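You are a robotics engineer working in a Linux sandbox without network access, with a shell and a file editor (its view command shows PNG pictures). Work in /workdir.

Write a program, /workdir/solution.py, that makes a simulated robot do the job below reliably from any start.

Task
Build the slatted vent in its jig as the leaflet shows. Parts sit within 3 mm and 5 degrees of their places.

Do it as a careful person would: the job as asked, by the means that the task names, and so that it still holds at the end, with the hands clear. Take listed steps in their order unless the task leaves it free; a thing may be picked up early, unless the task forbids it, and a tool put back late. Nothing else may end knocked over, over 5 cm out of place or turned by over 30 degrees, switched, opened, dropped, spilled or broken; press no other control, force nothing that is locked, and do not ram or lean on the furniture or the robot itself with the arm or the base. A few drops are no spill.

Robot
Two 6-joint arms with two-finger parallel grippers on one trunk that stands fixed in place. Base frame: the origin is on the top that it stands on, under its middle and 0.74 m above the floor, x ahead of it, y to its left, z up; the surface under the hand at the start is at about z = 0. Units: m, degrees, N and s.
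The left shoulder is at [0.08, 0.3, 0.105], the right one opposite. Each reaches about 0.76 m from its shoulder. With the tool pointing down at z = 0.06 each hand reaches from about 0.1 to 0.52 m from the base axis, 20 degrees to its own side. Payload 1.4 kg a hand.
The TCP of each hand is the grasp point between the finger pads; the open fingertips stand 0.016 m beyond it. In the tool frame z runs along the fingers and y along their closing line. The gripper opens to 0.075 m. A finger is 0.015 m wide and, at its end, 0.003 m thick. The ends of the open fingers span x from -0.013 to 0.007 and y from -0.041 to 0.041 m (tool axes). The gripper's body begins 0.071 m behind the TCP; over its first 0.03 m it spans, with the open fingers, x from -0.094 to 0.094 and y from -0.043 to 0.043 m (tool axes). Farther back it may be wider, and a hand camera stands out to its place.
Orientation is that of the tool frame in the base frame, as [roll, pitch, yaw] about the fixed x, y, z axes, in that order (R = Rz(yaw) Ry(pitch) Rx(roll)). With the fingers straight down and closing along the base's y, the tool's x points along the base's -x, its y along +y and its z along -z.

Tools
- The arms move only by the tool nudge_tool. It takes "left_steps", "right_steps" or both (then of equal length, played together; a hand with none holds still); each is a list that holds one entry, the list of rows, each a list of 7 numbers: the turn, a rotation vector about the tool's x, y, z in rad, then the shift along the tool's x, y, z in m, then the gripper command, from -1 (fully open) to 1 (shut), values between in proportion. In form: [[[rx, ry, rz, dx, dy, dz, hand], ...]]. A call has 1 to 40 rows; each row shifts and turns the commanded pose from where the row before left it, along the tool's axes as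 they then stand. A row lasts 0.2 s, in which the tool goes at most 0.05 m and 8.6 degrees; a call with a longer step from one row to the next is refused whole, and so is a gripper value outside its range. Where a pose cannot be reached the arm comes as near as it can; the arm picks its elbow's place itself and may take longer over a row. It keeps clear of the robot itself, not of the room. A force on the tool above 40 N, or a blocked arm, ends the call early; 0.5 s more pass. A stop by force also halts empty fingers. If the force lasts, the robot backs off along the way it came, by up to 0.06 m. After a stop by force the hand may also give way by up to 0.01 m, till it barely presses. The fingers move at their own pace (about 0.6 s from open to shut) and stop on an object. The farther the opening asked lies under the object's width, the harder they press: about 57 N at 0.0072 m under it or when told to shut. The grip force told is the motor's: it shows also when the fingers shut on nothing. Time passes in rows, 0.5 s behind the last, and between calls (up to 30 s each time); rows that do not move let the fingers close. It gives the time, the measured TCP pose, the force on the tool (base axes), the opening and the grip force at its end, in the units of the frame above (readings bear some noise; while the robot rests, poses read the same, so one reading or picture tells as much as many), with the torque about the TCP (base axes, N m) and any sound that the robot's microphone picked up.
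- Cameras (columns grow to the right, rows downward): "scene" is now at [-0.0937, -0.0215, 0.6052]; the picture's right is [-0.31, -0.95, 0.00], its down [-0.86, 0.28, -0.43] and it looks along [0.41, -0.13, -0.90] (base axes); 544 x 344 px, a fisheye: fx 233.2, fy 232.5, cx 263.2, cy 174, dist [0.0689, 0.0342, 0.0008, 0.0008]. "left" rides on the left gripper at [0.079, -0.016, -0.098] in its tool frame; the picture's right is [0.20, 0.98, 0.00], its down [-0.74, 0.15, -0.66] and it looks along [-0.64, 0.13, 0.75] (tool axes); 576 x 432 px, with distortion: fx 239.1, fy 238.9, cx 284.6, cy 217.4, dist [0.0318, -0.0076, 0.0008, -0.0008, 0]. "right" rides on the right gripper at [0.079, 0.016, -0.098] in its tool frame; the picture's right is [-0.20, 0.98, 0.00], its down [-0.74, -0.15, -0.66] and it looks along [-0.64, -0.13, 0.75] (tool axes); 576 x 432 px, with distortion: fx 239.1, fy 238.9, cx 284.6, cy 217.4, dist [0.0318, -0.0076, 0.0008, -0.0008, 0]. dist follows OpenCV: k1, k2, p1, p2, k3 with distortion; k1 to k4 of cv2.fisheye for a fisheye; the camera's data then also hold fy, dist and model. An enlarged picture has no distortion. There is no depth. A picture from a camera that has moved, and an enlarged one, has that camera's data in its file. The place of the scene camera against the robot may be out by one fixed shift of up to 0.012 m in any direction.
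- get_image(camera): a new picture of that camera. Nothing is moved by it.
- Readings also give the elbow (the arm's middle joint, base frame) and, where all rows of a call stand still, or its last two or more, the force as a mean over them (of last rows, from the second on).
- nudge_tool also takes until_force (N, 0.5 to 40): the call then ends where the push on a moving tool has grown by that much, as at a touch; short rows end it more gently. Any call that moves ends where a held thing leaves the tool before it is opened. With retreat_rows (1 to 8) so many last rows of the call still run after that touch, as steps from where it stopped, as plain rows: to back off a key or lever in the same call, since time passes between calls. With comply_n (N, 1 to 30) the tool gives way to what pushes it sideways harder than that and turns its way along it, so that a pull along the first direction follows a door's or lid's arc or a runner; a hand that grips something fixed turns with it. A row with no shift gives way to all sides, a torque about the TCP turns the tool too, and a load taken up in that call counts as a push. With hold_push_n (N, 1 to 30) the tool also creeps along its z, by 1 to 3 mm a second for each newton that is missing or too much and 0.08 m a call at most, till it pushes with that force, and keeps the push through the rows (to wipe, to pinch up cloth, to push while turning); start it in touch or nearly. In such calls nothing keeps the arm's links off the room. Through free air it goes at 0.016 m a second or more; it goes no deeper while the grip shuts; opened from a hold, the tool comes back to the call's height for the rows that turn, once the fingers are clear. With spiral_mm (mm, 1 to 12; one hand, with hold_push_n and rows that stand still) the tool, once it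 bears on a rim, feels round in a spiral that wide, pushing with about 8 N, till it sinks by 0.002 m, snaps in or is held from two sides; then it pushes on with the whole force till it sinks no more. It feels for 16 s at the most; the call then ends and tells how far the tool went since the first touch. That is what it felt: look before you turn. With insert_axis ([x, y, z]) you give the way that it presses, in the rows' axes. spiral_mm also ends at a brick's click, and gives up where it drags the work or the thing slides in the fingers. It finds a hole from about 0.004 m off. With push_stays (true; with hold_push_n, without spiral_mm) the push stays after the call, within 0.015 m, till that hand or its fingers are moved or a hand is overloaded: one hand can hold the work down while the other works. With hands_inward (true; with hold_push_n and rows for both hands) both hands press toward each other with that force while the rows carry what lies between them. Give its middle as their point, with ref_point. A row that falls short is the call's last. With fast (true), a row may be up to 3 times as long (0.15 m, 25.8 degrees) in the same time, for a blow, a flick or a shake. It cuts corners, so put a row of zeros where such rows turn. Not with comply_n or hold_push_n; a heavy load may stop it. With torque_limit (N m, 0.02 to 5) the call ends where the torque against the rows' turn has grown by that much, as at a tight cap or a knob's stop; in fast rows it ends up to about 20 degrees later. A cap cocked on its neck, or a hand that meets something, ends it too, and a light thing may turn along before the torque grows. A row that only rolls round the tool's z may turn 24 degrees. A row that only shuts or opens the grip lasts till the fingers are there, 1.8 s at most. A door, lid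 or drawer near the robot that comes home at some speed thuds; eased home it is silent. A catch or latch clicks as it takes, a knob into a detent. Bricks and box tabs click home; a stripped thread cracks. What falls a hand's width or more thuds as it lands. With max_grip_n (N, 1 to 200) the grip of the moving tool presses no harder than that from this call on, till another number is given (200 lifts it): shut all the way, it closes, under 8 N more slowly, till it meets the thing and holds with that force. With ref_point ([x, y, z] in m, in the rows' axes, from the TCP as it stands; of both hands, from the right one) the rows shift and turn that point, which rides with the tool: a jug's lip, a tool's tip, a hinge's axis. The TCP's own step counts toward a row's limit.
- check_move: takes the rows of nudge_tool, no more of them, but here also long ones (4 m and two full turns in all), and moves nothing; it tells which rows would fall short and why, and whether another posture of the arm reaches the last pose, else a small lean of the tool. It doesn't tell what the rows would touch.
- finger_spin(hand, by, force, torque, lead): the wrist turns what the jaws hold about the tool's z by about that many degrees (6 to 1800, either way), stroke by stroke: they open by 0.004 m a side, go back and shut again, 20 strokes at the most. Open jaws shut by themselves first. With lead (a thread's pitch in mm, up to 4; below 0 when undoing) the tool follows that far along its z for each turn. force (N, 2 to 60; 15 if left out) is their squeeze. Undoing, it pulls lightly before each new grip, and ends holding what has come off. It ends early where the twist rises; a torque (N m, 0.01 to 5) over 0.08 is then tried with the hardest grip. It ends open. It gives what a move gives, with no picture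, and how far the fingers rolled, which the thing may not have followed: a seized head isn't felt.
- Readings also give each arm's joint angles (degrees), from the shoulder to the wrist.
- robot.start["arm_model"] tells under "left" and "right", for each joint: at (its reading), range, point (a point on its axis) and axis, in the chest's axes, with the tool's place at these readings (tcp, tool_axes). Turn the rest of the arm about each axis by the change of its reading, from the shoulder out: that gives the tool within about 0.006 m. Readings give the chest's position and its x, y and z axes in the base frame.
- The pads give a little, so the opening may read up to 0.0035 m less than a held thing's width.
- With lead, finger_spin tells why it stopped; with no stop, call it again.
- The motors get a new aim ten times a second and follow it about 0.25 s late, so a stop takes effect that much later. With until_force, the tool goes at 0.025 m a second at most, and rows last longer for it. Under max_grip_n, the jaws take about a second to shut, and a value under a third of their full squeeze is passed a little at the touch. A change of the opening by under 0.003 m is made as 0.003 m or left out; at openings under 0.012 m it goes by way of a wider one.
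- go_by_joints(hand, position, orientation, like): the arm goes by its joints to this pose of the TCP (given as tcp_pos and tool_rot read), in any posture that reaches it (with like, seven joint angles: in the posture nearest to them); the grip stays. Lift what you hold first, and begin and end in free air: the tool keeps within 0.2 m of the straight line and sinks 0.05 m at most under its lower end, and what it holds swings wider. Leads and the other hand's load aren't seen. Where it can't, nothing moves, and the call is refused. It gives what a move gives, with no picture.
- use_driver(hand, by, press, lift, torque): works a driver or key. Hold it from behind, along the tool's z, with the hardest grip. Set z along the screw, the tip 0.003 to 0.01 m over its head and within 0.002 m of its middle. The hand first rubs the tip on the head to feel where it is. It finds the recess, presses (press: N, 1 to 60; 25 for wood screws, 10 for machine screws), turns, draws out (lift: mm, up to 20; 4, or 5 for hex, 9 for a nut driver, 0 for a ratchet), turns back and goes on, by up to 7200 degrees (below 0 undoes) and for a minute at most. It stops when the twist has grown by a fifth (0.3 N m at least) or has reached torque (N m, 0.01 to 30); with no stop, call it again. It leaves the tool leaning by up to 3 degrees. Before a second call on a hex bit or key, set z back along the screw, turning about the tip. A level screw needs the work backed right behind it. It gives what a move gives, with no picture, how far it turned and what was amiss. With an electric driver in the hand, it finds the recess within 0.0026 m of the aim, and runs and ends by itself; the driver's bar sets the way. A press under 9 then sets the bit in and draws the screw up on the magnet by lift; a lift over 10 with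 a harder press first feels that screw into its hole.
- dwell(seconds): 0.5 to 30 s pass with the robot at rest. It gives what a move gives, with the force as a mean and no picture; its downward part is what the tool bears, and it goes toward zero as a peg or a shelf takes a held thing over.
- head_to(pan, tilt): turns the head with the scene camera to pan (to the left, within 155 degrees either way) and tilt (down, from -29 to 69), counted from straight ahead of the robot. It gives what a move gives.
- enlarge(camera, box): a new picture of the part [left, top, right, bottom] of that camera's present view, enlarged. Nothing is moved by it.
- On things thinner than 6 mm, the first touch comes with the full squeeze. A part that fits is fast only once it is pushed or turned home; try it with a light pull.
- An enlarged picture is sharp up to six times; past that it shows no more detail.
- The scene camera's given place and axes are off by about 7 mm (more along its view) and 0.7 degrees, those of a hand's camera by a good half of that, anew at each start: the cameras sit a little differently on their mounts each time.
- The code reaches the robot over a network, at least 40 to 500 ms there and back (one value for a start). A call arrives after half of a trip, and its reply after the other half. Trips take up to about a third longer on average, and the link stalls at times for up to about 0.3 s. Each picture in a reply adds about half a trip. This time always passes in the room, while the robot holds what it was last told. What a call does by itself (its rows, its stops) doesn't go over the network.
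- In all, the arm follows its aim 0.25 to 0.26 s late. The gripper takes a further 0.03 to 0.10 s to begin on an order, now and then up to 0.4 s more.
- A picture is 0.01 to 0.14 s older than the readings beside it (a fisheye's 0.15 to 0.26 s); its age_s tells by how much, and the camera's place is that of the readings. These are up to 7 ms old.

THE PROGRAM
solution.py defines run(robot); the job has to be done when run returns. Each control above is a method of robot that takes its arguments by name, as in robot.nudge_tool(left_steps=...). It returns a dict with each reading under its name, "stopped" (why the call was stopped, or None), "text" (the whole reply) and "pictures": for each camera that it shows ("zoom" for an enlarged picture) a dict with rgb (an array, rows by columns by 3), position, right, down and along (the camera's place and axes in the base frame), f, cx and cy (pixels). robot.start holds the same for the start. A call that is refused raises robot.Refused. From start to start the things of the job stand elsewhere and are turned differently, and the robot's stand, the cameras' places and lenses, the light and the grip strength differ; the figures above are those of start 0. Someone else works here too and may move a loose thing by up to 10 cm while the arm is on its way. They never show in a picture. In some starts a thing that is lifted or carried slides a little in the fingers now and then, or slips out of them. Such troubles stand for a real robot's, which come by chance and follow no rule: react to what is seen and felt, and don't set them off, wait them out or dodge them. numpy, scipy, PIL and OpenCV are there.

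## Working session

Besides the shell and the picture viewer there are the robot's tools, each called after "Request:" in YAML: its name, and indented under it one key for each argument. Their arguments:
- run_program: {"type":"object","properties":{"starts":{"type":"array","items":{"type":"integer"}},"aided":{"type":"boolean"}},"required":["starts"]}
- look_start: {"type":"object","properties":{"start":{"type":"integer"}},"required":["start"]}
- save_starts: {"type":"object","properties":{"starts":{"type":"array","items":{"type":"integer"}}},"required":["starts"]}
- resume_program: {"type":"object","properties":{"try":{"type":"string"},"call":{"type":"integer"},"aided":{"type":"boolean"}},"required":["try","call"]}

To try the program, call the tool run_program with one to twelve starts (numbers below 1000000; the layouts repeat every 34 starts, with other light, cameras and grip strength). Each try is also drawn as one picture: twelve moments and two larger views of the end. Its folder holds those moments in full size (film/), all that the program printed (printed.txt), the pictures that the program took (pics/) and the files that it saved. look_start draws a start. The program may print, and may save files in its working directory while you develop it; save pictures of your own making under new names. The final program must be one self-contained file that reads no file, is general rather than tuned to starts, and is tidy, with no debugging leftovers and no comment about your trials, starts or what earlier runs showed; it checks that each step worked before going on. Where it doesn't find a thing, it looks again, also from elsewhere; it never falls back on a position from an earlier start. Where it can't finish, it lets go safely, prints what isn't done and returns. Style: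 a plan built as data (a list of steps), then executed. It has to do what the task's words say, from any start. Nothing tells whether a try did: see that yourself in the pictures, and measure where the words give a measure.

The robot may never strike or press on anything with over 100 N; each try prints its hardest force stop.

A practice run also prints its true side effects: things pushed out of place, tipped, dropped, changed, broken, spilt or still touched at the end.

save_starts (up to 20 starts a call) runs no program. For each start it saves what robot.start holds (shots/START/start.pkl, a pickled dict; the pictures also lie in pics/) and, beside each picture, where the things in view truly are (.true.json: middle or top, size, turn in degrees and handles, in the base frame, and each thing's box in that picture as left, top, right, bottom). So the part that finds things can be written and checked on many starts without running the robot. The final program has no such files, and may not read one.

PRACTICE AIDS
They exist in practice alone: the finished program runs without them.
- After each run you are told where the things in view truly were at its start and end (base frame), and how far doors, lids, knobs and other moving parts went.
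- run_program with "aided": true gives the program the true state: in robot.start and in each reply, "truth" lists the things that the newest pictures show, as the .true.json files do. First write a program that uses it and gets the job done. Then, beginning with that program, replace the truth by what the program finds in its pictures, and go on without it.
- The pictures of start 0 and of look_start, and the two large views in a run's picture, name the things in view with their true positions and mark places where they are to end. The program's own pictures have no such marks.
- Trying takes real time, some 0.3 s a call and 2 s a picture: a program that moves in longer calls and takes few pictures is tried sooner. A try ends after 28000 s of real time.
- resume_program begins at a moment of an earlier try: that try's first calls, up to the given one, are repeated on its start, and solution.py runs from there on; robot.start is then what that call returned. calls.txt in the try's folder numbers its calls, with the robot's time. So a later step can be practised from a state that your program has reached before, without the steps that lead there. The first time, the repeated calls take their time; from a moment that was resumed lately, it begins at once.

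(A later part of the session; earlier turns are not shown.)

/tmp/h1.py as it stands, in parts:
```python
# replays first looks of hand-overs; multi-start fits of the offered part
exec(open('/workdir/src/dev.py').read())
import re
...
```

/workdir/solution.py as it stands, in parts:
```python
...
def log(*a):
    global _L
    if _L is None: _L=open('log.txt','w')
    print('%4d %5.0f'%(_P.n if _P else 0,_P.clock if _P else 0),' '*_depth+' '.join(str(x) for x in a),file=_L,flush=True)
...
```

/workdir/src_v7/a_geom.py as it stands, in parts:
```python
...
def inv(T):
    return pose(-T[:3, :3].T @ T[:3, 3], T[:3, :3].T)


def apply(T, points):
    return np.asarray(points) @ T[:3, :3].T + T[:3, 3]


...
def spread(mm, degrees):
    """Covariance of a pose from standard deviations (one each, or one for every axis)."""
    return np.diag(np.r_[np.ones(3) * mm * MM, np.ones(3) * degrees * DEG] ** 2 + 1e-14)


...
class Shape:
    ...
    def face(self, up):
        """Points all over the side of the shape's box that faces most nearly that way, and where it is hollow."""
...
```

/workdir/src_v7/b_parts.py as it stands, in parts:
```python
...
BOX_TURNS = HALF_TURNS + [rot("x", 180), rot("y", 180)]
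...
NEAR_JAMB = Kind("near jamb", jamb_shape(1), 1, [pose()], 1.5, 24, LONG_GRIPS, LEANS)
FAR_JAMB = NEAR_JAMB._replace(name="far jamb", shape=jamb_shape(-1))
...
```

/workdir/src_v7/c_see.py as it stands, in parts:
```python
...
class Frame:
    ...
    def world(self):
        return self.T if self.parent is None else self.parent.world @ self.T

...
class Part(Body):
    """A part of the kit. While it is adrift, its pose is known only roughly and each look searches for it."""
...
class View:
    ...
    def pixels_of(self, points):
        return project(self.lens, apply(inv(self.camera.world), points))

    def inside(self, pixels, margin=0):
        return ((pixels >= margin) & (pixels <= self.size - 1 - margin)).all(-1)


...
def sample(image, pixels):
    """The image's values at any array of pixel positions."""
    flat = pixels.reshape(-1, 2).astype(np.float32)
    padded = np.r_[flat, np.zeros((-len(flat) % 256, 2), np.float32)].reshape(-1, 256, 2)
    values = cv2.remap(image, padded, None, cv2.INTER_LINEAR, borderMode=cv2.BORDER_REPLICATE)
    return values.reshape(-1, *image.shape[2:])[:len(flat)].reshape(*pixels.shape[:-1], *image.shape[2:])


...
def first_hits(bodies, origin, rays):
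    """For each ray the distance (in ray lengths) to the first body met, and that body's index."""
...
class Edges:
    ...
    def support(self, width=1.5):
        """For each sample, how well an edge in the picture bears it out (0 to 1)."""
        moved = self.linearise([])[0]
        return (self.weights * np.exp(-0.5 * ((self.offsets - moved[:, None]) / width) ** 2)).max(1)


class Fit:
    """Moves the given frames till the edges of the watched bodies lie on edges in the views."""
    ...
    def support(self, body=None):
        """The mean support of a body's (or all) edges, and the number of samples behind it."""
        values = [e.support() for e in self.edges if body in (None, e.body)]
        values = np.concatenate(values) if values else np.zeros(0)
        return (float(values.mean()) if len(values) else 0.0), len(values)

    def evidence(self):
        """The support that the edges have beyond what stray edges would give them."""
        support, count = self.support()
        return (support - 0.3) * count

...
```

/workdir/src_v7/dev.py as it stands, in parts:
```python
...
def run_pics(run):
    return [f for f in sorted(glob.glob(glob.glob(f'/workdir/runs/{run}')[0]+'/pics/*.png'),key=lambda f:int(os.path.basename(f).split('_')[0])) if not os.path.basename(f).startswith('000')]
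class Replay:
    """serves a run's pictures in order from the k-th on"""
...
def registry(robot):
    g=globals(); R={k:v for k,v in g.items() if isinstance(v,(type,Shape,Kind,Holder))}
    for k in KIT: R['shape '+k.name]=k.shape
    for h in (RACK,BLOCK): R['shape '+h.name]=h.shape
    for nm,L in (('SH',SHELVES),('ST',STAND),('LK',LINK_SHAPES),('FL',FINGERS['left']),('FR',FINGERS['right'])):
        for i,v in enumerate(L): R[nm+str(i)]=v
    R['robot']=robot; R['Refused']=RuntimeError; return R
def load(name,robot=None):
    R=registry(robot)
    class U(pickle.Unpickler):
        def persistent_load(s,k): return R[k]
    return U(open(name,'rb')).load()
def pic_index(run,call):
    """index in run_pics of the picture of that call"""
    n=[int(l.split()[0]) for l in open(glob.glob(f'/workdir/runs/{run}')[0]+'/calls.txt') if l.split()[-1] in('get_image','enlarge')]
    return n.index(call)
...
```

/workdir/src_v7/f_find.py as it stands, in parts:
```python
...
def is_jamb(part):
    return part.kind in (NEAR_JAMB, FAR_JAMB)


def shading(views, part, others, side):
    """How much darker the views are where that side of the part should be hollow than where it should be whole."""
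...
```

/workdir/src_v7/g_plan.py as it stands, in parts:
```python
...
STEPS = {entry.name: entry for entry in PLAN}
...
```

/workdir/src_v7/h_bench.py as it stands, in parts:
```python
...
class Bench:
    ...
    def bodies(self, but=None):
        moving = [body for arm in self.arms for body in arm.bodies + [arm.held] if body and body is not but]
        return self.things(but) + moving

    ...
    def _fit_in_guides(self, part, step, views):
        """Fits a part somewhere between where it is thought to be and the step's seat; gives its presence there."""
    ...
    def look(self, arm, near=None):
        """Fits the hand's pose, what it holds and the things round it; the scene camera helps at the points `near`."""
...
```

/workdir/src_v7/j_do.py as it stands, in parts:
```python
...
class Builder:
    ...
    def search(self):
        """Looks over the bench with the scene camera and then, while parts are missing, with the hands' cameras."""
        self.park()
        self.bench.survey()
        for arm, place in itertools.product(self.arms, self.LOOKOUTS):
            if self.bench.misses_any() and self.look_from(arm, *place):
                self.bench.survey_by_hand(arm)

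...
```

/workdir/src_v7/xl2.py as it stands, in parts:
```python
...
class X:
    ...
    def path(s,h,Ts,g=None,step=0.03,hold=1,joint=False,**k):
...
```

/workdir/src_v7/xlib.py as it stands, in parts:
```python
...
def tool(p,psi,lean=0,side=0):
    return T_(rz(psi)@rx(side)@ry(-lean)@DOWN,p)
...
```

```bash
cd /workdir && grep -E "STEP|PICK|INSERT|SET_DOWN|HAND_OVER|PUSH |SETBACK|INJECT|STOPPED|SURVEY|SEATED|FOUND" runs/029_start50/log.txt | cut -c1-260 | head -40
```

```text
  23    50 SURVEY missing {} jig [298.92  54.61] []
  32   107 ==== STEP near jamb real 142s
  32   107 PICK near jamb at [311. 283.  23.] up [0. 0. 1.] left cost 0.0 z [ 0.  0. -1.] tip [ 0.  0. -1.] tilt 0 open 38 short 0
  45   142 INSERT [230.  54.  35.] left cost 0.0 z [ 0.  0. -1.] tip [ 0.  0. -1.] tilt 0 open 28 short 0
  46   146  INJECT drop 0.28 [307. 218.  90.]
  48   149  SETBACK injected drop
  58   160   SURVEY missing {} jig [298.92  54.61] [('far jamb', [335.0, 263.0, 9.0], [0.0, 1.0, 0.0], 'est-true [ -20.3 -269.8  -14. ] y-173.0 t0')]
  58   160 PICK near jamb at [338. 539.  23.] up [0. 0. 1.] left cost 0.5 z [ 0.17  0.   -0.98] tip [ 0.  0. -0.] tilt 0 open 38 short 0
  72   204 INSERT [230.  54.  35.] left cost 0.5 z [ 0.17  0.   -0.98] tip [ 0.  0. -0.] tilt 0 open 28 short 0
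  93   243  SEATED near jamb out 1.0 est-true [ -92.  -211.5   26.6] y-15.0 t90 [  0.2   0.5   0.6| 0.15 -0.18  0.09]
  93   243 ==== STEP far jamb real 278s
  93   243 PICK far jamb at [322. 268.   9.] up [-0.    1.   -0.07] left cost 3.4 z [ 0. -1. -0.] tip [-90.  -7.  -0.] tilt 4 open 66 short 0
 103   267 HAND_OVER [260.   0. 200.] right cost 1.0 z [-0.34  0.   -0.94] tip [0. 0. 1.] tilt 0 open 40 short 0
 109   288  SETBACK the far jamb is the other way round
 115   308  SET_DOWN [155. -45.   9.] left cost 1.2 z [-0.02 -1.   -0.04] tip [87. -7.  5.] tilt 0 open 67 short 2
 153   368   SURVEY missing {} jig [298.92  54.61] []
 153   368 PICK far jamb at [155. -45.   9.] up [0. 1. 0.] right cost 1.9 z [ 0. -1. -0.] tip [60. -7. -0.] tilt 0 open 66 short 0
 166   405 HAND_OVER [340.   0. 170.] left cost 1.5 z [ 0.5   0.   -0.87] tip [0. 0. 2.] tilt 0 open 40 short 0
 188   464 INSERT [368.  55.  35.] left cost 0.0 z [ 0.51  0.   -0.86] tip [0. 0. 1.] tilt 0 open 28 short 0
 213   517  SEATED far jamb out 0.1 est-true [137.6  -0.   -0.1] y90.0 t0 [ -0.6  -0.0  -0.1|-0.07  0.56 -0.00]
 213   517 ==== STEP left end board real 536s
 213   517 PICK end board at [450. 140.  23.] up [ 0. -0.  1.] left cost 0.2 z [ 0.  0. -1.] tip [0. 0. 3.] tilt 0 open 32 short 0
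 229   554 INSERT [298. 177.  35.] left cost 0.0 z [ 0.  0. -1.] tip [0. 0. 3.] tilt 0 open 22 short 0
 246   584  SEATED left end board out 0.6 est-true [-0.   1.1  0.3] y-90.0 t0 [ -1.0   0.9   0.3| 1.24  0.15  0.06]
 246   584 ==== STEP right end board real 598s
 246   584 PICK end board at [498. 127.  23.] up [0. 0. 1.] left cost 1.6 z [ 0.5   0.   -0.87] tip [0. 0. 6.] tilt 0 open 32 short 0
 260   615 INSERT [300. -67.  35.] left cost 1.5 z [ 0.5   0.   -0.87] tip [0. 0. 6.] tilt 0 open 22 short 0
 280   651  SEATED right end board out -0.5 est-true [-0.7 -0.6 -0.6] y90.0 t0 [ -0.7   0.6  -0.6| 0.19 -0.06 -0.00]
 280   651 ==== STEP slat 1 real 660s
 280   651 PICK slat at [ 276. -163.   28.] up [-0.    0.01  1.  ] right cost 0.0 z [ 0.  0. -1.] tip [ 0.  0. 12.] tilt 0 open 26 short 0
 294   691 INSERT [297. 140.  38.] right cost 0.0 z [ 0.  0. -1.] tip [ 0.  0. 12.] tilt 0 open 16 short 0
 366   825  SETBACK the slat 1 does not go in
 368   828  SET_DOWN [ 276. -163.   28.] right cost 0.0 z [-0.11  0.01 -0.99] tip [-1.  0. 12.] tilt 0 open 18 short 0
 391   866   SURVEY missing {} jig [298.92  54.61] []
 391   866 PICK slat at [ 276. -201.   28.] up [-0.    0.01  1.  ] right cost 0.5 z [ 0.17  0.   -0.98] tip [ 0.  0. 13.] tilt 0 open 26 short 0
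 401   894 INSERT [298. 139.  38.] right cost 0.5 z [ 0.17  0.   -0.98] tip [ 0.  0. 13.] tilt 0 open 16 short 0
 479  1041  SETBACK the slat 1 does not go in
 481  1044  SET_DOWN [ 277. -201.   28.] right cost 0.0 z [ 0.09  0.01 -1.  ] tip [-0.  0. 13.] tilt 0 open 18 short 0
 504  1082   SURVEY missing {} jig [298.92  54.61] []
 504  1082 PICK slat at [ 277. -239.   28.] up [-0.    0.02  1.  ] right cost 0.6 z [ 0.  0. -1.] tip [-15.   0.  12.] tilt 0 open 26 short 0
```

```bash
cd /workdir && sed -n '/ 214   452 PICK/,/ 260 /p' runs/029_start38/log.txt | cut -c1-220 | head -60; cat /tmp/o.py; cat /tmp/h2.py; cat src/dev.py
```

```text
 214   452 PICK far jamb at [130.   0.   9.] up [-0.  1. -0.] left cost 1.5 z [ 0. -1. -0.] tip [30. -7. -0.] tilt 0 open 66 short 0
 215   457  go l n 4 miss [-0.03 -0.36  0.22 -0.07  0.02  0.01]
 216   457  look l inn [ -0.6  -0.9   2.4|-0.06  0.11 -0.24] sup 0.67/407 part 0.97/82 [  0.1 -74.1  -1.7| 0.00 -0.11 -0.14] est-true [-0.2 -0.5  0. ] y90.0 t90
 217   460  go l n 1 miss [-0.1  -0.19 -0.27  0.33 -0.06 -0.16]
 218   460  look l inn [  0.8   0.0   0.6|-0.10  0.13  0.19] sup 0.69/400 part 0.96/78 [-12.0 -34.2   2.9|-1.61  0.19 -6.23] est-true [-0.2 -0.6  0. ] y90.0 t90
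 219   464  lower 37.8 mm, short 1.4 others [-0.19  6.47  0.13 -0.18 -0.23 -0.05] F[-0. -1.  2.]
 220   464  look l inn [  0.0   0.9  -0.2| 0.07 -0.11 -0.17] sup 0.68/306 part 0.92/82 [  0.5  -1.6   0.1|-0.28  0.19 -0.07] est-true [-0.2 -0.8  0. ] y90.0 t90
 221   466  opening 0.0 -> 45.5 F[-2.  3.  4.]
 222   466  look l inn [ -0.1   0.1  -0.1|-0.05 -0.10  0.04] sup 0.66/306 held 0.94/57 [  0.6  -1.5   0.1| 0.02  0.15  0.00] est-true [-0.2 -0.7 -0. ] y90.0 t90
 223   470  follow miss [ 0.14 -0.02  0.74 -0.72 -0.01  0.24] F[-1.  1. -2.]
 224   470  look l inn [ -1.3  -0.4   1.3|-0.12 -0.01 -0.12] sup 0.63/378 held 0.92/39 [  0.8  -1.6   0.1| 0.02  0.11  0.07] est-true [ 0.1 -0.7  0.1] y90.0 t90
 224   470 HAND_OVER [260.   0. 200.] right cost 0.0 z [-0.  0. -1.] tip [ 0.  0. -1.] tilt 0 open 40 short 0
 225   475  go l n 4 miss [-0.11  0.58  0.65  0.3  -1.12  0.  ]
 226   475  look l inn [  0.1  -2.3  -3.2|-0.21 -0.11  0.82] sup 0.57/462 held 0.36/41 [ 29.3   0.2   4.1| 0.13 -127.23 -127.15] est-true [ 0.8 -1.1  0.7] y149.0 t115
 228   486  go r n 4 miss [-0.69 -0.66  0.23  0.13 -1.01  0.16]
 229   490  go r n 6 miss [-0.41  0.42  0.5  -0.3  -0.72 -0.04]
 230   490  look r inn [ -3.5  -0.4  -1.1|-0.10 -0.79 -0.96] sup 0.65/529 part 0.74/166 [ 12.4   4.0 -47.7| 2.42  0.17 -0.91] est-true [-2.  -9.3  7.5] y149.0 t115
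 231   493  follow miss [ 0.33 -0.79 -0.42  0.55  0.23  0.37] F[ 0. -2.  1.]
 232   493  look r inn [  0.7   0.2  -0.2|-0.07  0.08  0.06] sup 0.66/506 part 0.71/144 [ -1.1  -3.9 -39.8|-0.13 -1.06  0.67] est-true [ -1.7 -11.9   9.1] y149.0 t115
 233   495  follow miss [ 0.08  0.17 -0.61  0.97  0.07  0.42] F[0. 2. 1.]
 234   495  DRIFT [  2.7  -1.6   1.6| 0.30  0.17  0.14]
 234   495  look r inn [  0.2  -1.2  -0.9| 0.14 -0.11  0.05] sup 0.66/514 part 0.73/146 [  1.0  -1.5 -35.6| 0.76 -1.44  0.06] est-true [ -3.2 -15.   11.2] y149.0 t115
 235   498  follow miss [ 0.04  0.33 -0.27  0.81  0.    0.55] F[-0.  2.  0.]
 236   498  look r inn [ -1.3   0.9   0.7|-0.10 -0.12 -0.22] sup 0.62/484 part 0.57/150 [  2.5   3.4 -22.1| 0.17 -1.88  0.21] est-true [ -0.1 -11.9   9.4] y149.0 t115
 237   502  follow miss [0.06 0.3  0.09 1.   0.02 0.2 ] F[ 0. -0. -1.]
 238   502  look r inn [ -0.7   0.6   0.6| 0.01 -0.14 -0.12] sup 0.63/446 part 0.63/128 [ -2.7   5.0   0.4| 2.51  0.59 -0.54] est-true [-3.3 -8.5  5.3] y149.0 t115
 239   504  follow miss [ 0.11 -0.66 -0.49  1.02  0.07  0.47] F[ 0. -2.  1.]
 240   504  look r inn [  1.0   0.4   0.1|-0.08  0.20  0.01] sup 0.66/443 part 0.74/132 [ -4.8  -2.9   2.8| 1.41 -1.15  0.30] est-true [ -7.8 -11.7   5.5] y149.0 t115
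 241   507  opening 0.0 -> 18.0 F[0. 0. 1.]
 243   509  opening 65.5 -> 65.5 F[ 2. -2. -0.]
 243   509  WITHDRAW
 244   513   follow miss [-0.2  -0.45  0.27 -0.57 -0.25  0.04] F[ 0. -1.  1.]
 245   513  SLID [  1.4  -0.0 -13.6| 0.00  0.97 -0.00]
 245   513  look r inn [ -0.8   0.8   0.3|-0.04 -0.15 -0.10] sup 0.60/386 held 0.49/77 [ -3.1  -0.7 -10.7|-0.11  0.11 -0.02] est-true [ 2.  -2.8  3.9] y149.0 t113
 245   513 INSERT [373. -99.  35.] right cost 0.0 z [ 0.  0. -1.] tip [ 3.  1. 10.] tilt 0 open 28 short 0
 246   522  go l n 4 miss [ 0.37 -1.   -1.23  0.12  0.05  0.16]
 247   527  go r n 4 miss [ 0.49  0.04 -0.29  0.86  0.02  0.3 ]
 248   527  look r inn [ -0.3  -0.6   0.0|-0.01 -0.51  0.24] sup 0.61/766 held 0.48/99 [  0.4  -0.1  -0.4| 0.09 -0.22 -0.07] seat [ -1.9  -1.8  50.3|-1.55 -7.17 -0.60] est-true [ 0.3 -5.8  1.3] y90.0 t174
 248   527  ENTER
 249   531  go r n 1 miss [ 0.21  0.3   0.31 -0.28  0.1   0.1 ]
 250   532  settle [-0.17  0.    0.   -0.03 -0.05 -0.07] left [-0.13  0.    0.    0.35  0.    0.27]
 252   532  SLID [  1.5   0.7  -3.5| 0.03  1.28  0.08]
 252   532  look r inn [  0.5  -0.3  -0.1|-0.01  0.00  0.03] sup 0.56/1728 held 0.41/530 [  1.5   0.5  -3.9|-1.00  1.09 -0.03] seat [  2.5  -1.5  11.5| 0.50 -6.92  0.43] est-true [ 1.7 -6.5 -1.5] y91.0 t174
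 253   536  settle [1.07 0.   0.   0.64 1.87 1.46] left [-0.23  0.   -0.   -0.21  0.04 -0.38]
 255   536  look r inn [ -0.3   0.3  -0.1| 0.04 -0.03 -0.05] sup 0.56/1738 held 0.40/518 [  1.6   0.5  -3.3|-0.83  0.97 -0.04] seat [ -3.1  -1.4  13.6|-1.35 -7.68 -0.11] est-true [ 1.1 -6.4 -0.4] y90.0 t173
 256   540  settle [-0.37  0.    0.   -0.31 -0.12 -0.47] left [ 0.15  0.    0.   -0.31  0.05 -0.16]
 258   540  look r inn [ -0.3   0.4  -0.1| 0.03  0.06 -0.05] sup 0.57/1755 held 0.40/519 [  1.4   0.4  -3.3|-0.88  1.02  0.00] seat [ -1.8  -3.3  13.6|-1.28 -7.55 -0.23] est-true [ 0.4 -6.3 -0.4] y90.0 t173
 259   543  settle [ 0.03  0.    0.   -0.32  0.04 -0.19] left [ 0.14  0.   -0.    0.05  0.02  0.32]
 261   543  look r inn [ -0.4  -0.1   0.1|-0.02  0.02 -0.09] sup 0.57/1725 held 0.41/519 [  1.5   0.5  -3.7|-0.86  1.14 -0.01] seat [  0.4  -2.7  13.5|-0.99 -7.85  0.24] est-true [ 0.6 -6.7 -1.5] y91.0 t173
 262   546  settle [0.19 0.   0.   0.1  0.14 0.45] left [ 0.1   0.   -0.    0.11  0.26  0.25]
 264   546  look r inn [  0.6  -0.4  -0.0|-0.00  0.00  0.17] sup 0.56/1726 held 0.40/519 [  1.5   0.5  -3.6|-0.83  1.12 -0.04] seat [ -0.1  -2.5  13.4|-0.90 -7.79 -0.07] est-true [ 1.1 -6.5 -0.6] y90.0 t173
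 265   550  lower 9.7 mm, short 3.7 others [ 0.07  0.99  0.01 -0.    0.04  0.08] F[-2. -2.  2.]
 266   555  follow miss [ 0.47 -1.01  0.1   0.09  0.88  0.48] F[-2.  1.  0.]
 268   555  look r inn [ -1.2   0.4  -0.5| 0.16 -0.02 -0.17] sup 0.57/1704 held 0.38/479 [  2.0   0.7  -3.3|-0.19  0.92 -0.11] seat [ -2.6   2.5   5.2|-0.39 -2.00  0.10] est-true [ 0.6 -7.5 -0.8] y90.0 t179
 269   563  wiggle 0.7 F[-4. -2.  0.]
 270   564  lower 2.0 mm, short 1.6 others [ 0.01  0.07 -0.08  0.01  0.    0.01] F[-2. -2.  1.]
 272   564  look r inn [ -0.3  -0.0  -0.1|-0.03 -0.05 -0.04] sup 0.56/1764 held 0.39/497 [  1.7   0.5  -3.3|-0.42  0.84 -0.11] seat [ -1.2   0.3   5.2|-0.43 -1.62  0.13] est-true [ 1.  -6.7 -0.8] y90.0 t179
 273   571  wiggle 1.3 F[-5. -3.  1.]
 274   573  lower 2.0 mm, short 1.6 others [ 0.03  0.07 -0.06  0.06  0.08  0.03] F[-4. -4.  1.]
 276   573  look r inn [  0.0  -0.1  -0.2| 0.04 -0.07  0.02] sup 0.56/1717 held 0.39/483 [  1.8   0.7  -3.4|-0.19  0.84 -0.14] seat [ -1.7  -0.3   5.0|-0.44 -1.49  0.39] est-true [ 0.5 -7.3 -1. ] y91.0 t180
import sys,cv2,numpy as np
run=sys.argv[1]; ims=[]
for a in sys.argv[2:]:
    c,_,v=a.partition('_'); im=cv2.imread(f'/workdir/runs/{run}/ov/{int(c):04d}_{v or 0}.jpg')
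    s=min(520/im.shape[1],390/im.shape[0]); im=cv2.resize(im,None,fx=s,fy=s,interpolation=cv2.INTER_AREA); o=np.zeros((390,520,3),np.uint8); o[:im.shape[0],:im.shape[1]]=im; ims.append(o)
while len(ims)%3 and len(ims)>3: ims.append(ims[0]*0)
cv2.imwrite('/workdir/pics/m.png',np.vstack([np.hstack(ims[i:i+3]) for i in range(0,len(ims),3)]))
__name__='x'; exec(open('/tmp/h1.py').read())
ims=[]
for run,calls in cases():
    c=calls[0]; b,arm,a,k,st=load(f'runs/{run}/lk/{c:04d}.pkl'); part=[o.held for o in b.arms if o.held][0]; giver=[o for o in b.arms if o.held][0]
    L={int(l.split()[0]):l for l in open(f'runs/{run}/log.txt') if 'look ' in l}
    sup=[re.search(r'part (\S+)',L[x]).group(1) for x in calls if 'part ' in L[x]]
    print(run,c,part.name,'cam along',arm.camera.world[:3,2].round(2),'tool z',arm.tool.T[:3,2].round(2),'room %.0f %.0f'%(room_of(arm.joints)/DEG,room_of(giver.joints)/DEG),' '.join(sup),L[calls[-1]].split('est-true')[-1][:20])
    ims.append(cv2.resize(cv2.imread(f'runs/{run}/ov/{c:04d}_0.jpg'),(320,240),interpolation=cv2.INTER_AREA))
while len(ims)%5: ims.append(ims[0]*0)
cv2.imwrite('/workdir/pics/m.png',np.vstack([np.hstack(ims[i:i+5]) for i in range(0,len(ims),5)]))
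import glob,pickle,json,sys,time,os
for f in sorted(glob.glob('/workdir/src/[a-z]_*.py')):
    exec(compile(open(f).read(),f,'exec'),globals())
sys.path.insert(0,'/workdir/src')
from mont import mont
np.set_printoptions(precision=2,suppress=True,linewidth=200)
def draw(fit,view,scale=1,label=''):
    im=np.clip(view.rgb,0,255).astype(np.uint8)[:,:,::-1].copy()
    if scale!=1: im=cv2.resize(im,None,fx=scale,fy=scale,interpolation=cv2.INTER_CUBIC)
    for e in fit.edges:
        if e.view is not view: continue
        px=project(view.lens,apply(inv(view.camera.world)@e.body.world,e.points)); s=e.support()
        for p,q in zip(px,s):
            cv2.circle(im,tuple(np.rint(((p+0.5)*scale-0.5)*16).astype(int)),16,(0,255,0) if q>0.3 else (0,0,255),-1,cv2.LINE_AA,4)
    cv2.putText(im,label,(5,15),0,0.5,(0,255,255),1)
    return im
def s6(d): return '[%6.2f %6.2f %6.2f | %5.2f %5.2f %5.2f]'%(*(d[:3]*1e3),*(d[3:]/DEG))
def rectify(view,T,xs,ys,ppm=8):
    X,Y=np.meshgrid(np.arange(xs[0],xs[1],1/ppm),np.arange(ys[1],ys[0],-1/ppm))
    P=np.stack([X,Y,0*X],-1)*MM
    px=project(view.lens,apply(inv(view.camera.world)@T,P))
    im=(np.clip(sample(view.rgb,px),0,255)*view.inside(px)[...,None]).astype(np.uint8)[:,:,::-1].copy()
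    for x in range(int(np.ceil(xs[0])),int(xs[1])):
        u=int((x-xs[0])*ppm); cv2.line(im,(u,0),(u,10 if x%5==0 else 4),(255,255,255),1)
        if x%10==0: cv2.putText(im,str(x),(u-10,24),0,0.4,(255,255,255),1)
    for y in range(int(np.ceil(ys[0])),int(ys[1])):
        v=int((ys[1]-y)*ppm); cv2.line(im,(0,v),(10 if y%5==0 else 4,v),(255,255,255),1)
        if y%10==0: cv2.putText(im,str(y),(12,v+4),0,0.4,(255,255,255),1)
    return im
from PIL import Image
def picture(png):
    d=json.load(open(png[:-4]+'.json')); d={k:(np.array(v) if isinstance(v,list) else v) for k,v in d.items()}
    d['rgb']=np.array(Image.open(png).convert('RGB')); return d
def run_pics(run):
    return [f for f in sorted(glob.glob(glob.glob(f'/workdir/runs/{run}')[0]+'/pics/*.png'),key=lambda f:int(os.path.basename(f).split('_')[0])) if not os.path.basename(f).startswith('000')]
class Replay:
    """serves a run's pictures in order from the k-th on"""
    def __init__(s,run,k=0): s.files=run_pics(run); s.k=k; s.start=None
    def _next(s):
        f=s.files[s.k]; s.k+=1; return {'pictures':{os.path.basename(f)[:-4].split('_')[1]:picture(f)}}
    def get_image(s,**k): return s._next()
    def enlarge(s,**k): return s._next()
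    def head_to(s,**k): pass
    def dwell(s,**k): pass
def registry(robot):
    g=globals(); R={k:v for k,v in g.items() if isinstance(v,(type,Shape,Kind,Holder))}
    for k in KIT: R['shape '+k.name]=k.shape
    for h in (RACK,BLOCK): R['shape '+h.name]=h.shape
    for nm,L in (('SH',SHELVES),('ST',STAND),('LK',LINK_SHAPES),('FL',FINGERS['left']),('FR',FINGERS['right'])):
        for i,v in enumerate(L): R[nm+str(i)]=v
    R['robot']=robot; R['Refused']=RuntimeError; return R
def load(name,robot=None):
    R=registry(robot)
    class U(pickle.Unpickler):
        def persistent_load(s,k): return R[k]
    return U(open(name,'rb')).load()
def pic_index(run,call):
    """index in run_pics of the picture of that call"""
    n=[int(l.split()[0]) for l in open(glob.glob(f'/workdir/runs/{run}')[0]+'/calls.txt') if l.split()[-1] in('get_image','enlarge')]
    return n.index(call)
def wire(im,view,shape,T,col=(0,255,255),scale=1):
    for s in shape.solids:
        for a,b,*_ in s.edges:
            p=view.pixels_of(apply(T,np.array([a,b])))
            cv2.line(im,*[tuple(np.rint(((q+.5)*scale-.5)*16).astype(int).tolist()) for q in p],col,1,cv2.LINE_AA,4)
```

```bash
cd /workdir && cat /tmp/h1.py; ls runs/029_start38/pics | head -5; cat > /tmp/p1.py <<'E'
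exec(open('/workdir/src/dev.py').read())
run=sys.argv[1]; files=run_pics(run); ims=[]
for c in sys.argv[2:]:
    im=cv2.imread(files[pic_index(run,int(c))]); s=min(520/im.shape[1],390/im.shape[0]); im=cv2.resize(im,None,fx=s,fy=s,interpolation=cv2.INTER_AREA); o=np.zeros((390,520,3),np.uint8); o[:im.shape[0],:im.shape[1]]=im; cv2.putText(o,c,(5,15),0,0.5,(0,255,255),1); ims.append(o)
while len(ims)%3 and len(ims)>3: ims.append(ims[0]*0)
cv2.imwrite('/workdir/pics/m.png',np.vstack([np.hstack(ims[i:i+3]) for i in range(0,len(ims),3)]))
E
python3 /tmp/p1.py 029_start38 216 230 232 245 363 364
```

```text
# replays first looks of hand-overs; multi-start fits of the offered part
exec(open('/workdir/src/dev.py').read())
import re
def cases():
    for f in sorted(glob.glob('/workdir/runs/*/log.txt')):
        run=f.split('/')[-2]
        if int(run[:3])<int(os.environ.get('FROM',24)): continue
        L=open(f).read().splitlines()
        for i,l in enumerate(L):
            if 'HAND_OVER' in l:
                h=l.split(']')[1].split()[0][0]; calls=[]
                for m in L[i+1:i+30]:
                    if 'opening' in m or 'SETBACK' in m: break
                    if 'look %s '%h in m: calls.append(int(m.split()[0]))
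                if calls: yield run,calls
if __name__=='__main__':
  for run,calls in cases():
    c=calls[0]
    try: b,arm,a,k,st=load(f'runs/{run}/lk/{c:04d}.pkl')
    except Exception as e: print(run,c,repr(e)); continue
    arm.robot=Replay(run,pic_index(run,c)); part=[o.held for o in b.arms if o.held][0]; T0=part.T.copy()
    fit=b.look(arm); views=fit.views; bodies=b.bodies(); T1=part.T.copy(); s0=fit.support(part)
    res=[]; g=np.random.default_rng(1)
    for t in range(16):
        part.T=T0@step_pose(np.linalg.cholesky(part.cov)@g.normal(size=6)*0.8*(t>0))
        f=Fit(views,[part],bodies,[part]); f.prior=[T0]; f.run((20,6),search=True); f=Fit(views,[part],bodies,[part]); f.prior=[T0]; f.run((5,3)); res.append((f.evidence(),f.support(),s6(step_between(T0,part.T))))
    res.sort(key=lambda r:-r[0])
    print(run,c,part.name,'was %.2f/%d'%s0,s6(step_between(T0,T1)),'best %.2f/%d'%res[0][1],res[0][2],'2nd %.2f/%d'%res[1][1],flush=True)
000_left.json
000_left.png
000_right.json
000_right.png
000_scene.json
```

View /workdir/pics/m.png

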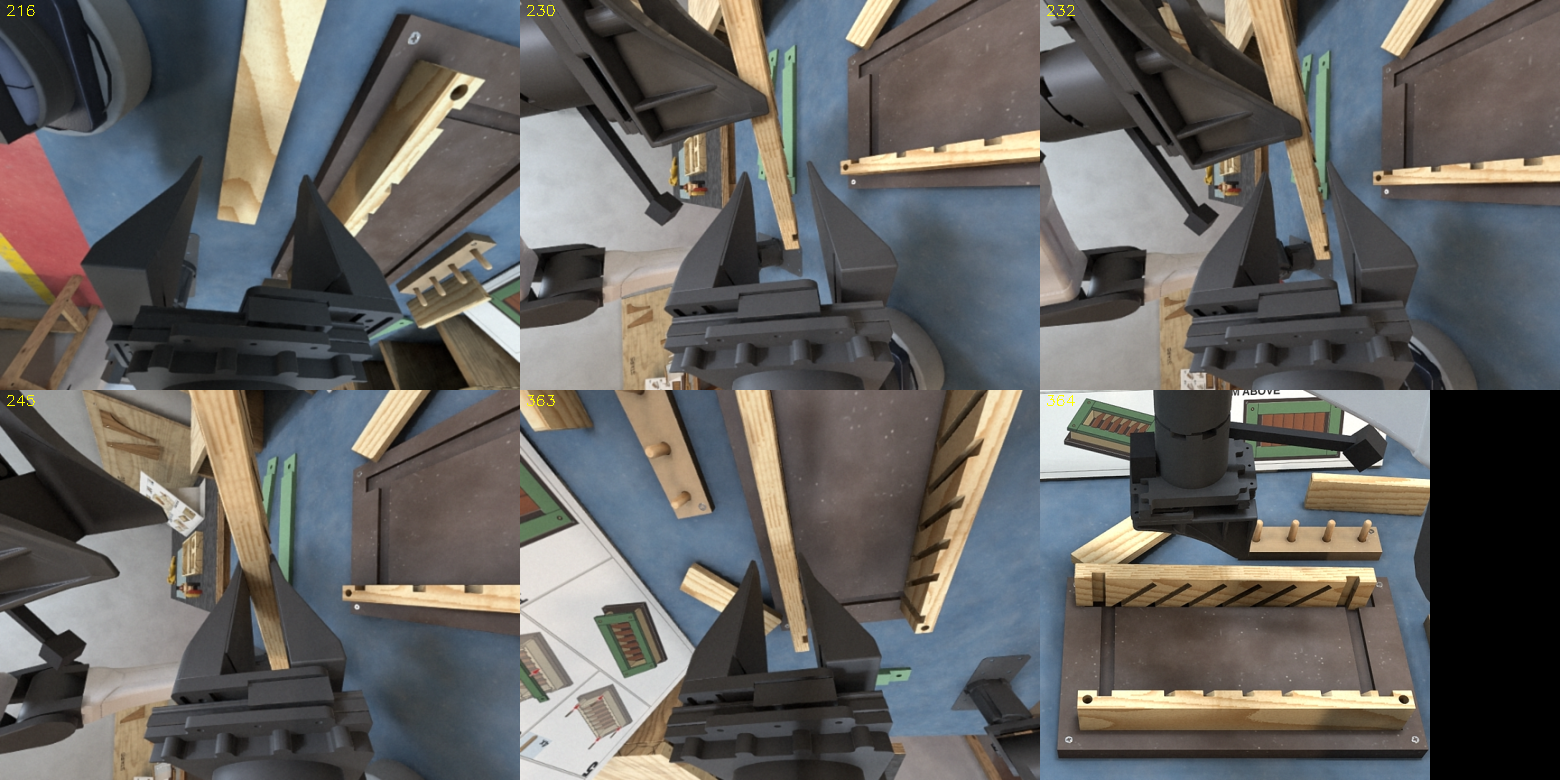

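```bash
cd /workdir && ls runs | cut -c1-3 | uniq -c | tail -14; for r in runs/02[0-9]_*; do [ -d $r/lk ] && echo -n "$(basename $r) "; done; echo; cat > /tmp/j1.py <<'E'
# collects close looks at jambs: approach, hand-over, seated
exec(open('/workdir/src/dev.py').read())
import re
def cases(lo):
    for f in sorted(glob.glob('/workdir/runs/*/log.txt')):
        run=f.split('/')[-2]
        if int(run[:3])<lo or int(run[:3]) in (26,27): continue
        L=open(f).read().splitlines(); last=''
        for i,l in enumerate(L):
            if ' PICK ' in l: last=l
            if 'jamb' not in last.split(' at ')[0]: continue
            if ' PICK ' in l:
                c=[int(m.split()[0]) for m in L[i+1:i+14] if ' look ' in m]
                up=re.search(r'up (\[.*?\])',l).group(1)
                if c: yield run,'pick',c[0],up
            if 'HAND_OVER' in l:
                h=l.split(']')[1].split()[0][0]; c=[int(m.split()[0]) for m in L[i+1:i+12] if 'look %s '%h in m]
                if c: yield run,'offer',c[0],''
            if 'SEATED' in l and 'jamb out' in l:
                c=[int(m.split()[0]) for m in L[i-4:i] if ' look ' in m]
                if c: yield run,'seated',c[-1]-1,''
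if __name__=='__main__':
    from collections import Counter
    C=list(cases(24)); print(Counter(c[1] for c in C),Counter(c[3] for c in C if c[1]=='pick').most_common(5))
E
python3 /tmp/j1.py
```

```text
      4 016
      3 017
     12 018
      2 019
     12 020
     12 021
     12 022
     12 023
     12 024
     12 025
      1 026
      1 027
     12 028
     12 029
020_start0 020_start1 020_start12 020_start14 020_start15 020_start16 020_start17 020_start18 020_start4 020_start6 020_start7 020_start9 021_start10 021_start11 021_start13 021_start16 021_start17 021_start18 021_start19 021_start2 021_start3 021_start4 021_start5 021_start8 022_start34 022_start35 022_start36 022_start37 022_start38 022_start39 022_start40 022_start41 022_start42 022_start43 022_start44 022_start45 023_start34 023_start35 023_start36 023_start37 023_start38 023_start39 023_start40 023_start41 023_start42 023_start43 023_start44 023_start45 024_start35 024_start46 024_start47 024_start48 024_start49 024_start50 024_start51 024_start52 024_start53 024_start68 024_start70 024_start71 025_start20 025_start21 025_start22 025_start23 025_start24 025_start25 025_start26 025_start27 025_start28 025_start29 025_start30 025_start31 026_start30 027_start30 028_start54 028_start55 028_start56 028_start57 028_start58 028_start59 028_start60 028_start61 028_start62 028_start63 028_start64 028_start65 029_start34 029_start36 029_start38 029_start41 029_start43 029_start45 029_start47 029_start50 029_start52 029_start55 029_start58 029_start64 
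Counter({'pick': 176, 'seated': 99, 'offer': 37}) [('[0. 0. 1.]', 52), ('[-0.  0.  1.]', 46), ('[ 0. -0.  1.]', 7), ('[-0. -0.  1.]', 6), ('[ 0. -1.  0.]', 6)]
```

```bash
mkdir -p /tmp/jc && cd /workdir && cat > /tmp/j2.py <<'E'
__name__='x'; exec(open('/tmp/j1.py').read())
def save(o,name,robot):
    ids={id(v):k for k,v in registry(robot).items()}
    class P(pickle.Pickler):
        def persistent_id(s,o): return ids.get(id(o))
    P(open(name,'wb')).dump(o)
for run,what,c,up in list(cases(24))[int(sys.argv[1])::2]:
    out=f'/tmp/jc/{what}_{run}_{c}.pkl'
    if os.path.exists(out): continue
    try:
        R=Replay(run,pic_index(run,c)); b,arm,a,k,st=load(f'runs/{run}/lk/{c:04d}.pkl',R)
        if what=='offer': part=[o.held for o in b.arms if o.held][0]
        elif what=='seated': part=b.seated[st]
        else: part=min((p for p in b.loose if is_jamb(p)),key=lambda p:np.linalg.norm(p.world[:3,3]-arm.tool.T[:3,3]+(0,0,.07)))
        views=b.look(arm,*a).views
        if what=='seated': b._fit_in_guides(part,STEPS[st],views)
        for v in views: v.rgb=v.rgb.astype(np.float16)
        save((b,part,views),out,R)
    except Exception as e: print(run,what,c,repr(e))
E
(timeout 570 python3 /tmp/j2.py 0 & timeout 570 python3 /tmp/j2.py 1; wait) 2>&1 | tail; ls /tmp/jc | wc -l
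```

```text
312
```

```bash
cd /workdir && cat > /tmp/j3.py <<'E'
exec(open('/workdir/src/dev.py').read())
def shading2(views, part, others, side):
    points, hollow = part.shape.face(side)
    strip = np.unique(points[:, 1:], axis=0, return_inverse=True)[1].ravel()
    points, total = apply(part.world, points), 0.0
    for view in views:
        eye, pixels = view.camera.world[:3, 3], view.pixels_of(points)
        shown = view.inside(pixels, 2) & (first_hits(others, eye, points - eye)[0] > 1)
        if (shown & ~hollow).any():
            light = np.log(sample(view.rgb, pixels[shown]).mean(1) + 12)
            darker = np.clip((np.median(light[~hollow[shown]]) - light) / 0.2, -1, 1)
            share = np.bincount(strip[shown], hollow[shown]) / np.maximum(np.bincount(strip[shown]), 1)
            total += darker @ (hollow[shown] - share[strip[shown]])
    return total
def facing_side(view,part):
    eye=apply(inv(part.world),view.camera.world[:3,3]); return np.array([0,0,np.sign(eye[2])]),abs(eye[2])/np.linalg.norm(eye)
res={}
for f in sorted(glob.glob('/tmp/jc/*.pkl'))[int(sys.argv[1])::2]:
    b,part,views=load(f)
    for v in views: v.rgb=v.rgb.astype(np.float32)
    others=b.bodies(but=part); rows=[]; t=time.time()
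    for kind in (part.kind,[k for k in (NEAR_JAMB,FAR_JAMB) if k is not part.kind][0]):
        for flip in BOX_TURNS:
            r=Part(kind,part.T@flip,part.parent,spread((5,1,1),(1,0.7,0.7)))
            Fit(views,[r],others+[r],[r]).run((12,5),search=True); fit=Fit(views,[r],others+[r],[r]).run((4,))
            sh=sum(shading2([v],r,others,facing_side(v,r)[0]) for v in views if facing_side(v,r)[1]>0.3)
            old=sum(shading([v],r,others,facing_side(v,r)[0]) for v in views if facing_side(v,r)[1]>0.3)
            rows.append((fit.evidence(),*fit.support(),sh,old))
    res[os.path.basename(f)[:-4]]=(np.array(rows),part.world[2,:3],part.name,time.time()-t)
pickle.dump(res,open(f'/tmp/j3_{sys.argv[1]}.pkl','wb'))
E
(python3 /tmp/j3.py 0 & python3 /tmp/j3.py 1; wait) 2>&1 | tail -5; cat > /tmp/j4.py <<'E'
import pickle,numpy as np,sys
np.set_printoptions(precision=0,suppress=True,linewidth=200)
R={**pickle.load(open('/tmp/j3_0.pkl','rb')),**pickle.load(open('/tmp/j3_1.pkl','rb'))}
w=float(sys.argv[1]) if len(sys.argv)>1 else 1
for what in ('seated','offer','pick'):
    M=[]
    for k,(rows,up,name,t) in sorted(R.items()):
        if k.startswith(what):
            s=rows[:,0]+w*rows[:,3]; M.append((s[0]-s[1:].max(),k,rows,up,name,t))
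    M.sort(key=lambda m:m[0]); print(what,len(M),'margins pct',np.percentile([m[0] for m in M],[0,5,10,25,50,75]),'time %.1f'%np.mean([m[5] for m in M]))
    for m,k,rows,up,name,t in M[:int(sys.argv[2]) if len(sys.argv)>2 else 12]: print('  %5.0f'%m,k,name[:4],up.round(0)+0,'ev',rows[:,0],'sh',rows[:,3])
E
python3 /tmp/j4.py 1 14
```

```text
seated 99 margins pct [-271.  -65.   87.  141.  157.  176.] time 2.9
   -271 seated_029_start50_212 far  [0. 0. 1.] ev [ 90.  91.  73.  79.  95. 203.  99.  73.] sh [190. 103. -29.  77.  43. 348.  75. -28.]
   -194 seated_029_start38_363 far  [0. 0. 1.] ev [104.  74.  77. 185.  76.  99. 120.  78.] sh [-20.  -9. -15.  94. -46.  73.  83. -14.]
   -187 seated_029_start38_384 far  [0. 0. 1.] ev [ 68.  50.  59. 136.  50.  73.  83.  59.] sh [-30. -54. -50.  90. -66.  45.  82. -49.]
   -141 seated_029_start50_92 near [0. 0. 1.] ev [ 96.  18.  10.  63.  30. 118.  63.  20.] sh [191.  76. -51.  74.  60. 310.  74. -53.]
    -70 seated_029_start38_411 far  [0. 0. 1.] ev [ 59.  47.  53. 112.  47.  51.  53.  48.] sh [34. 30. 24. 51. 13. 47. 48. 26.]
    -65 seated_029_start38_398 far  [0. 0. 1.] ev [ 63.  49.  51. 120.  48.  57.  57.  48.] sh [43. 30. 11. 50. 18. 51. 47. 10.]
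     41 seated_025_start27_104 near [0. 0. 1.] ev [107.  43.  13.  62.  38.  94.  62.  15.] sh [229. 137.  43.  80.  54. 202.  81.  43.]
     61 seated_028_start55_525 near [0. 0. 1.] ev [123.  41.  31.  72.  31. 100.  72.  20.] sh [265. 115.  38.  87.  44. 226.  88.  38.]
     63 seated_029_start55_124 near [0. 0. 1.] ev [121.  47.  45.  68.  36.  97.  68.  34.] sh [270. 119.  40.  89.  50. 231.  89.  41.]
     76 seated_029_start47_127 near [0. 0. 1.] ev [108.  49.  49.  62.  39.  92.  62.  38.] sh [288. 128.  39.  85.  63. 228.  86.  41.]
     89 seated_025_start27_136 far  [0. 0. 1.] ev [188.  79.  68. 105.  88. 100.  90.  69.] sh [218.  90. -51.  65.  -2. 217.  66. -50.]
     97 seated_028_start61_83 near [0. 0. 1.] ev [108.  46.  26.  63.  33.  95.  63.  24.] sh [274. 107.  23.  88.  69. 190.  88.  24.]
    110 seated_029_start36_66 near [0. 0. 1.] ev [107.  36.  10.  61.  34.  86.  61.  15.] sh [310.  60. -84.  84.  61. 221.  85. -84.]
    114 seated_028_start54_168 far  [0. 0. 1.] ev [204.  89.  71. 114.  91. 110.  98.  72.] sh [255.  68. -73.  70.  -3. 233.  76. -73.]
offer 37 margins pct [-122. -118. -107.  -40.   -2.   30.] time 1.5
   -122 offer_029_start50_1378 near [ 0. -1.  1.] ev [24. 32. 36. 14. 34. 18. 14. 39.] sh [ 11. 108.  24. -12. 122.   9. -12.  24.]
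   -121 offer_029_start50_1640 near [ 0. -1.  1.] ev [ 9. 24. 18.  6. 26. 15.  6. 15.] sh [  3.  20.  14.  -6. 107.   9.  -6.  19.]
   -117 offer_029_start50_2083 near [ 0. -1.  1.] ev [24. 31. 37. 15. 37. 18. 15. 41.] sh [ 19. 113.  24. -11. 124.  24. -11.  24.]
   -108 offer_029_start50_1530 near [ 0. -1.  1.] ev [15. 30. 34. 10. 35. 20.  9. 33.] sh [10. 29. 17. -8. 98. 13. -8. 17.]
   -107 offer_029_start50_1994 near [0. 0. 1.] ev [13. 19. 20.  6. 27.  8.  6. 21.] sh [ 27.  27.  24. -18. 120.  21. -18.  24.]
    -95 offer_029_start50_1738 near [ 0. -1.  1.] ev [33. 52. 58. 24. 57. 33. 23. 62.] sh [23. 36. 14. -3. 95. 17. -3. 14.]
    -73 offer_029_start50_1307 near [ 0. -1.  1.] ev [-1. 16. 18.  5. 18.  1.  5. 19.] sh [-17.  34. -27.  -8.  37. -14.  -8. -27.]
    -57 offer_029_start50_1689 near [ 0. -1.  1.] ev [18. 41. 62. 22. 47. 21. 22. 64.] sh [11.  8. 23.  5. 20. -0.  5.  9.]
    -45 offer_029_start50_1467 near [0. 0. 1.] ev [16. 28. 44. 14. 36. 11. 14. 48.] sh [  0.  33.   2. -14.   4.  -2. -13.   4.]
    -40 offer_028_start55_450 near [ 1. -1.  0.] ev [-22. -17. -10. -13. -18. -24. -13. -15.] sh [-17. -27. -10. -29.   0.  25. -29.  -8.]
    -39 offer_029_start50_173 far  [-1.  1.  0.] ev [41. 26. 22. 34. 21. 51. 37. 22.] sh [ 83. -15. -10.  13.  10. 113.  13. -10.]
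    -31 offer_029_start50_1801 near [0. 0. 1.] ev [21. 39. 62. 23. 30. 25. 23. 56.] sh [10. -9.  0.  4.  3.  2.  4.  0.]
    -27 offer_029_start50_1592 near [ 0. -1.  1.] ev [27. 42. 26. 23. 32. 37. 23. 26.] sh [-2.  6. 20. -7. 20. -3. -7. 20.]
    -27 offer_029_start50_109 far  [0. 0. 1.] ev [45. 28. 31. 59. 22. 48. 66. 31.] sh [10. 15.  1. 17. 13. 30. 16.  1.]
pick 176 margins pct [-130.  -67.  -33.   -0.   22.   59.] time 1.3
   -130 pick_029_start58_148 far  [0. 0. 1.] ev [ 10.  91. 121.  26.  86.  15.  26. 115.] sh [-3. -3. 15. 12. 19. -8. 14. 13.]
   -120 pick_029_start50_1573 near [ 0. -1.  0.] ev [ 82. 111. 105.  82. 130.  82.  82. 202.] sh [0. 0. 0. 0. 0. 0. 0. 0.]
   -115 pick_029_start58_136 far  [0. 0. 1.] ev [  2.  81. 103.  22.  72.   7.  22.  95.] sh [-15.  12.  -1.   9.  20. -18.  10.  -1.]
    -89 pick_029_start50_1326 near [ 0. -1.  0.] ev [ 30.  41.  42.  30.  54.  30.  30. 119.] sh [0. 0. 0. 0. 0. 0. 0. 0.]
    -84 pick_029_start50_2031 near [ 0. -1.  0.] ev [ 69.  89.  86.  69. 109.  69.  69. 153.] sh [0. 0. 0. 0. 0. 0. 0. 0.]
    -83 pick_029_start50_1623 near [ 0. -1.  0.] ev [ 51.  70.  61.  51. 135.  51.  51.  93.] sh [0. 0. 0. 0. 0. 0. 0. 0.]
    -80 pick_029_start50_1723 near [ 0. -1.  0.] ev [ 50.  70.  60.  51. 131.  51.  50.  87.] sh [0. 0. 0. 0. 0. 0. 0. 0.]
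    -70 pick_029_start50_1513 near [ 0. -1.  0.] ev [ 44.  57.  52.  44. 114.  44.  44.  72.] sh [0. 0. 0. 0. 0. 0. 0. 0.]
    -69 pick_029_start50_60 near [0. 0. 1.] ev [ 87.  93. 105.  66. 110. 106.  66. 123.] sh [ 55.  26.  -5.  18.  27. 104.  18.  -6.]
    -67 pick_029_start50_1674 near [ 0. -1.  0.] ev [ 46.  53.  63.  46.  76.  46.  46. 113.] sh [0. 0. 0. 0. 0. 0. 0. 0.]
    -64 pick_028_start59_227 far  [0. 0. 1.] ev [-11.  43.  48.  -1.  40.  -8.  -2.  45.] sh [ 15. -12.   9.  22.  28.  69.  22.  11.]
    -59 pick_029_start50_1784 near [ 0. -1.  0.] ev [39. 49. 47. 39. 60. 39. 39. 98.] sh [0. 0. 0. 0. 0. 0. 0. 0.]
    -59 pick_029_start50_1847 near [ 0. -1.  0.] ev [40. 49. 49. 40. 98. 40. 40. 61.] sh [0. 0. 0. 0. 0. 0. 0. 0.]
    -55 pick_029_start50_1452 near [ 0. -1.  0.] ev [42. 49. 43. 42. 65. 42. 42. 97.] sh [0. 0. 0. 0. 0. 0. 0. 0.]
```

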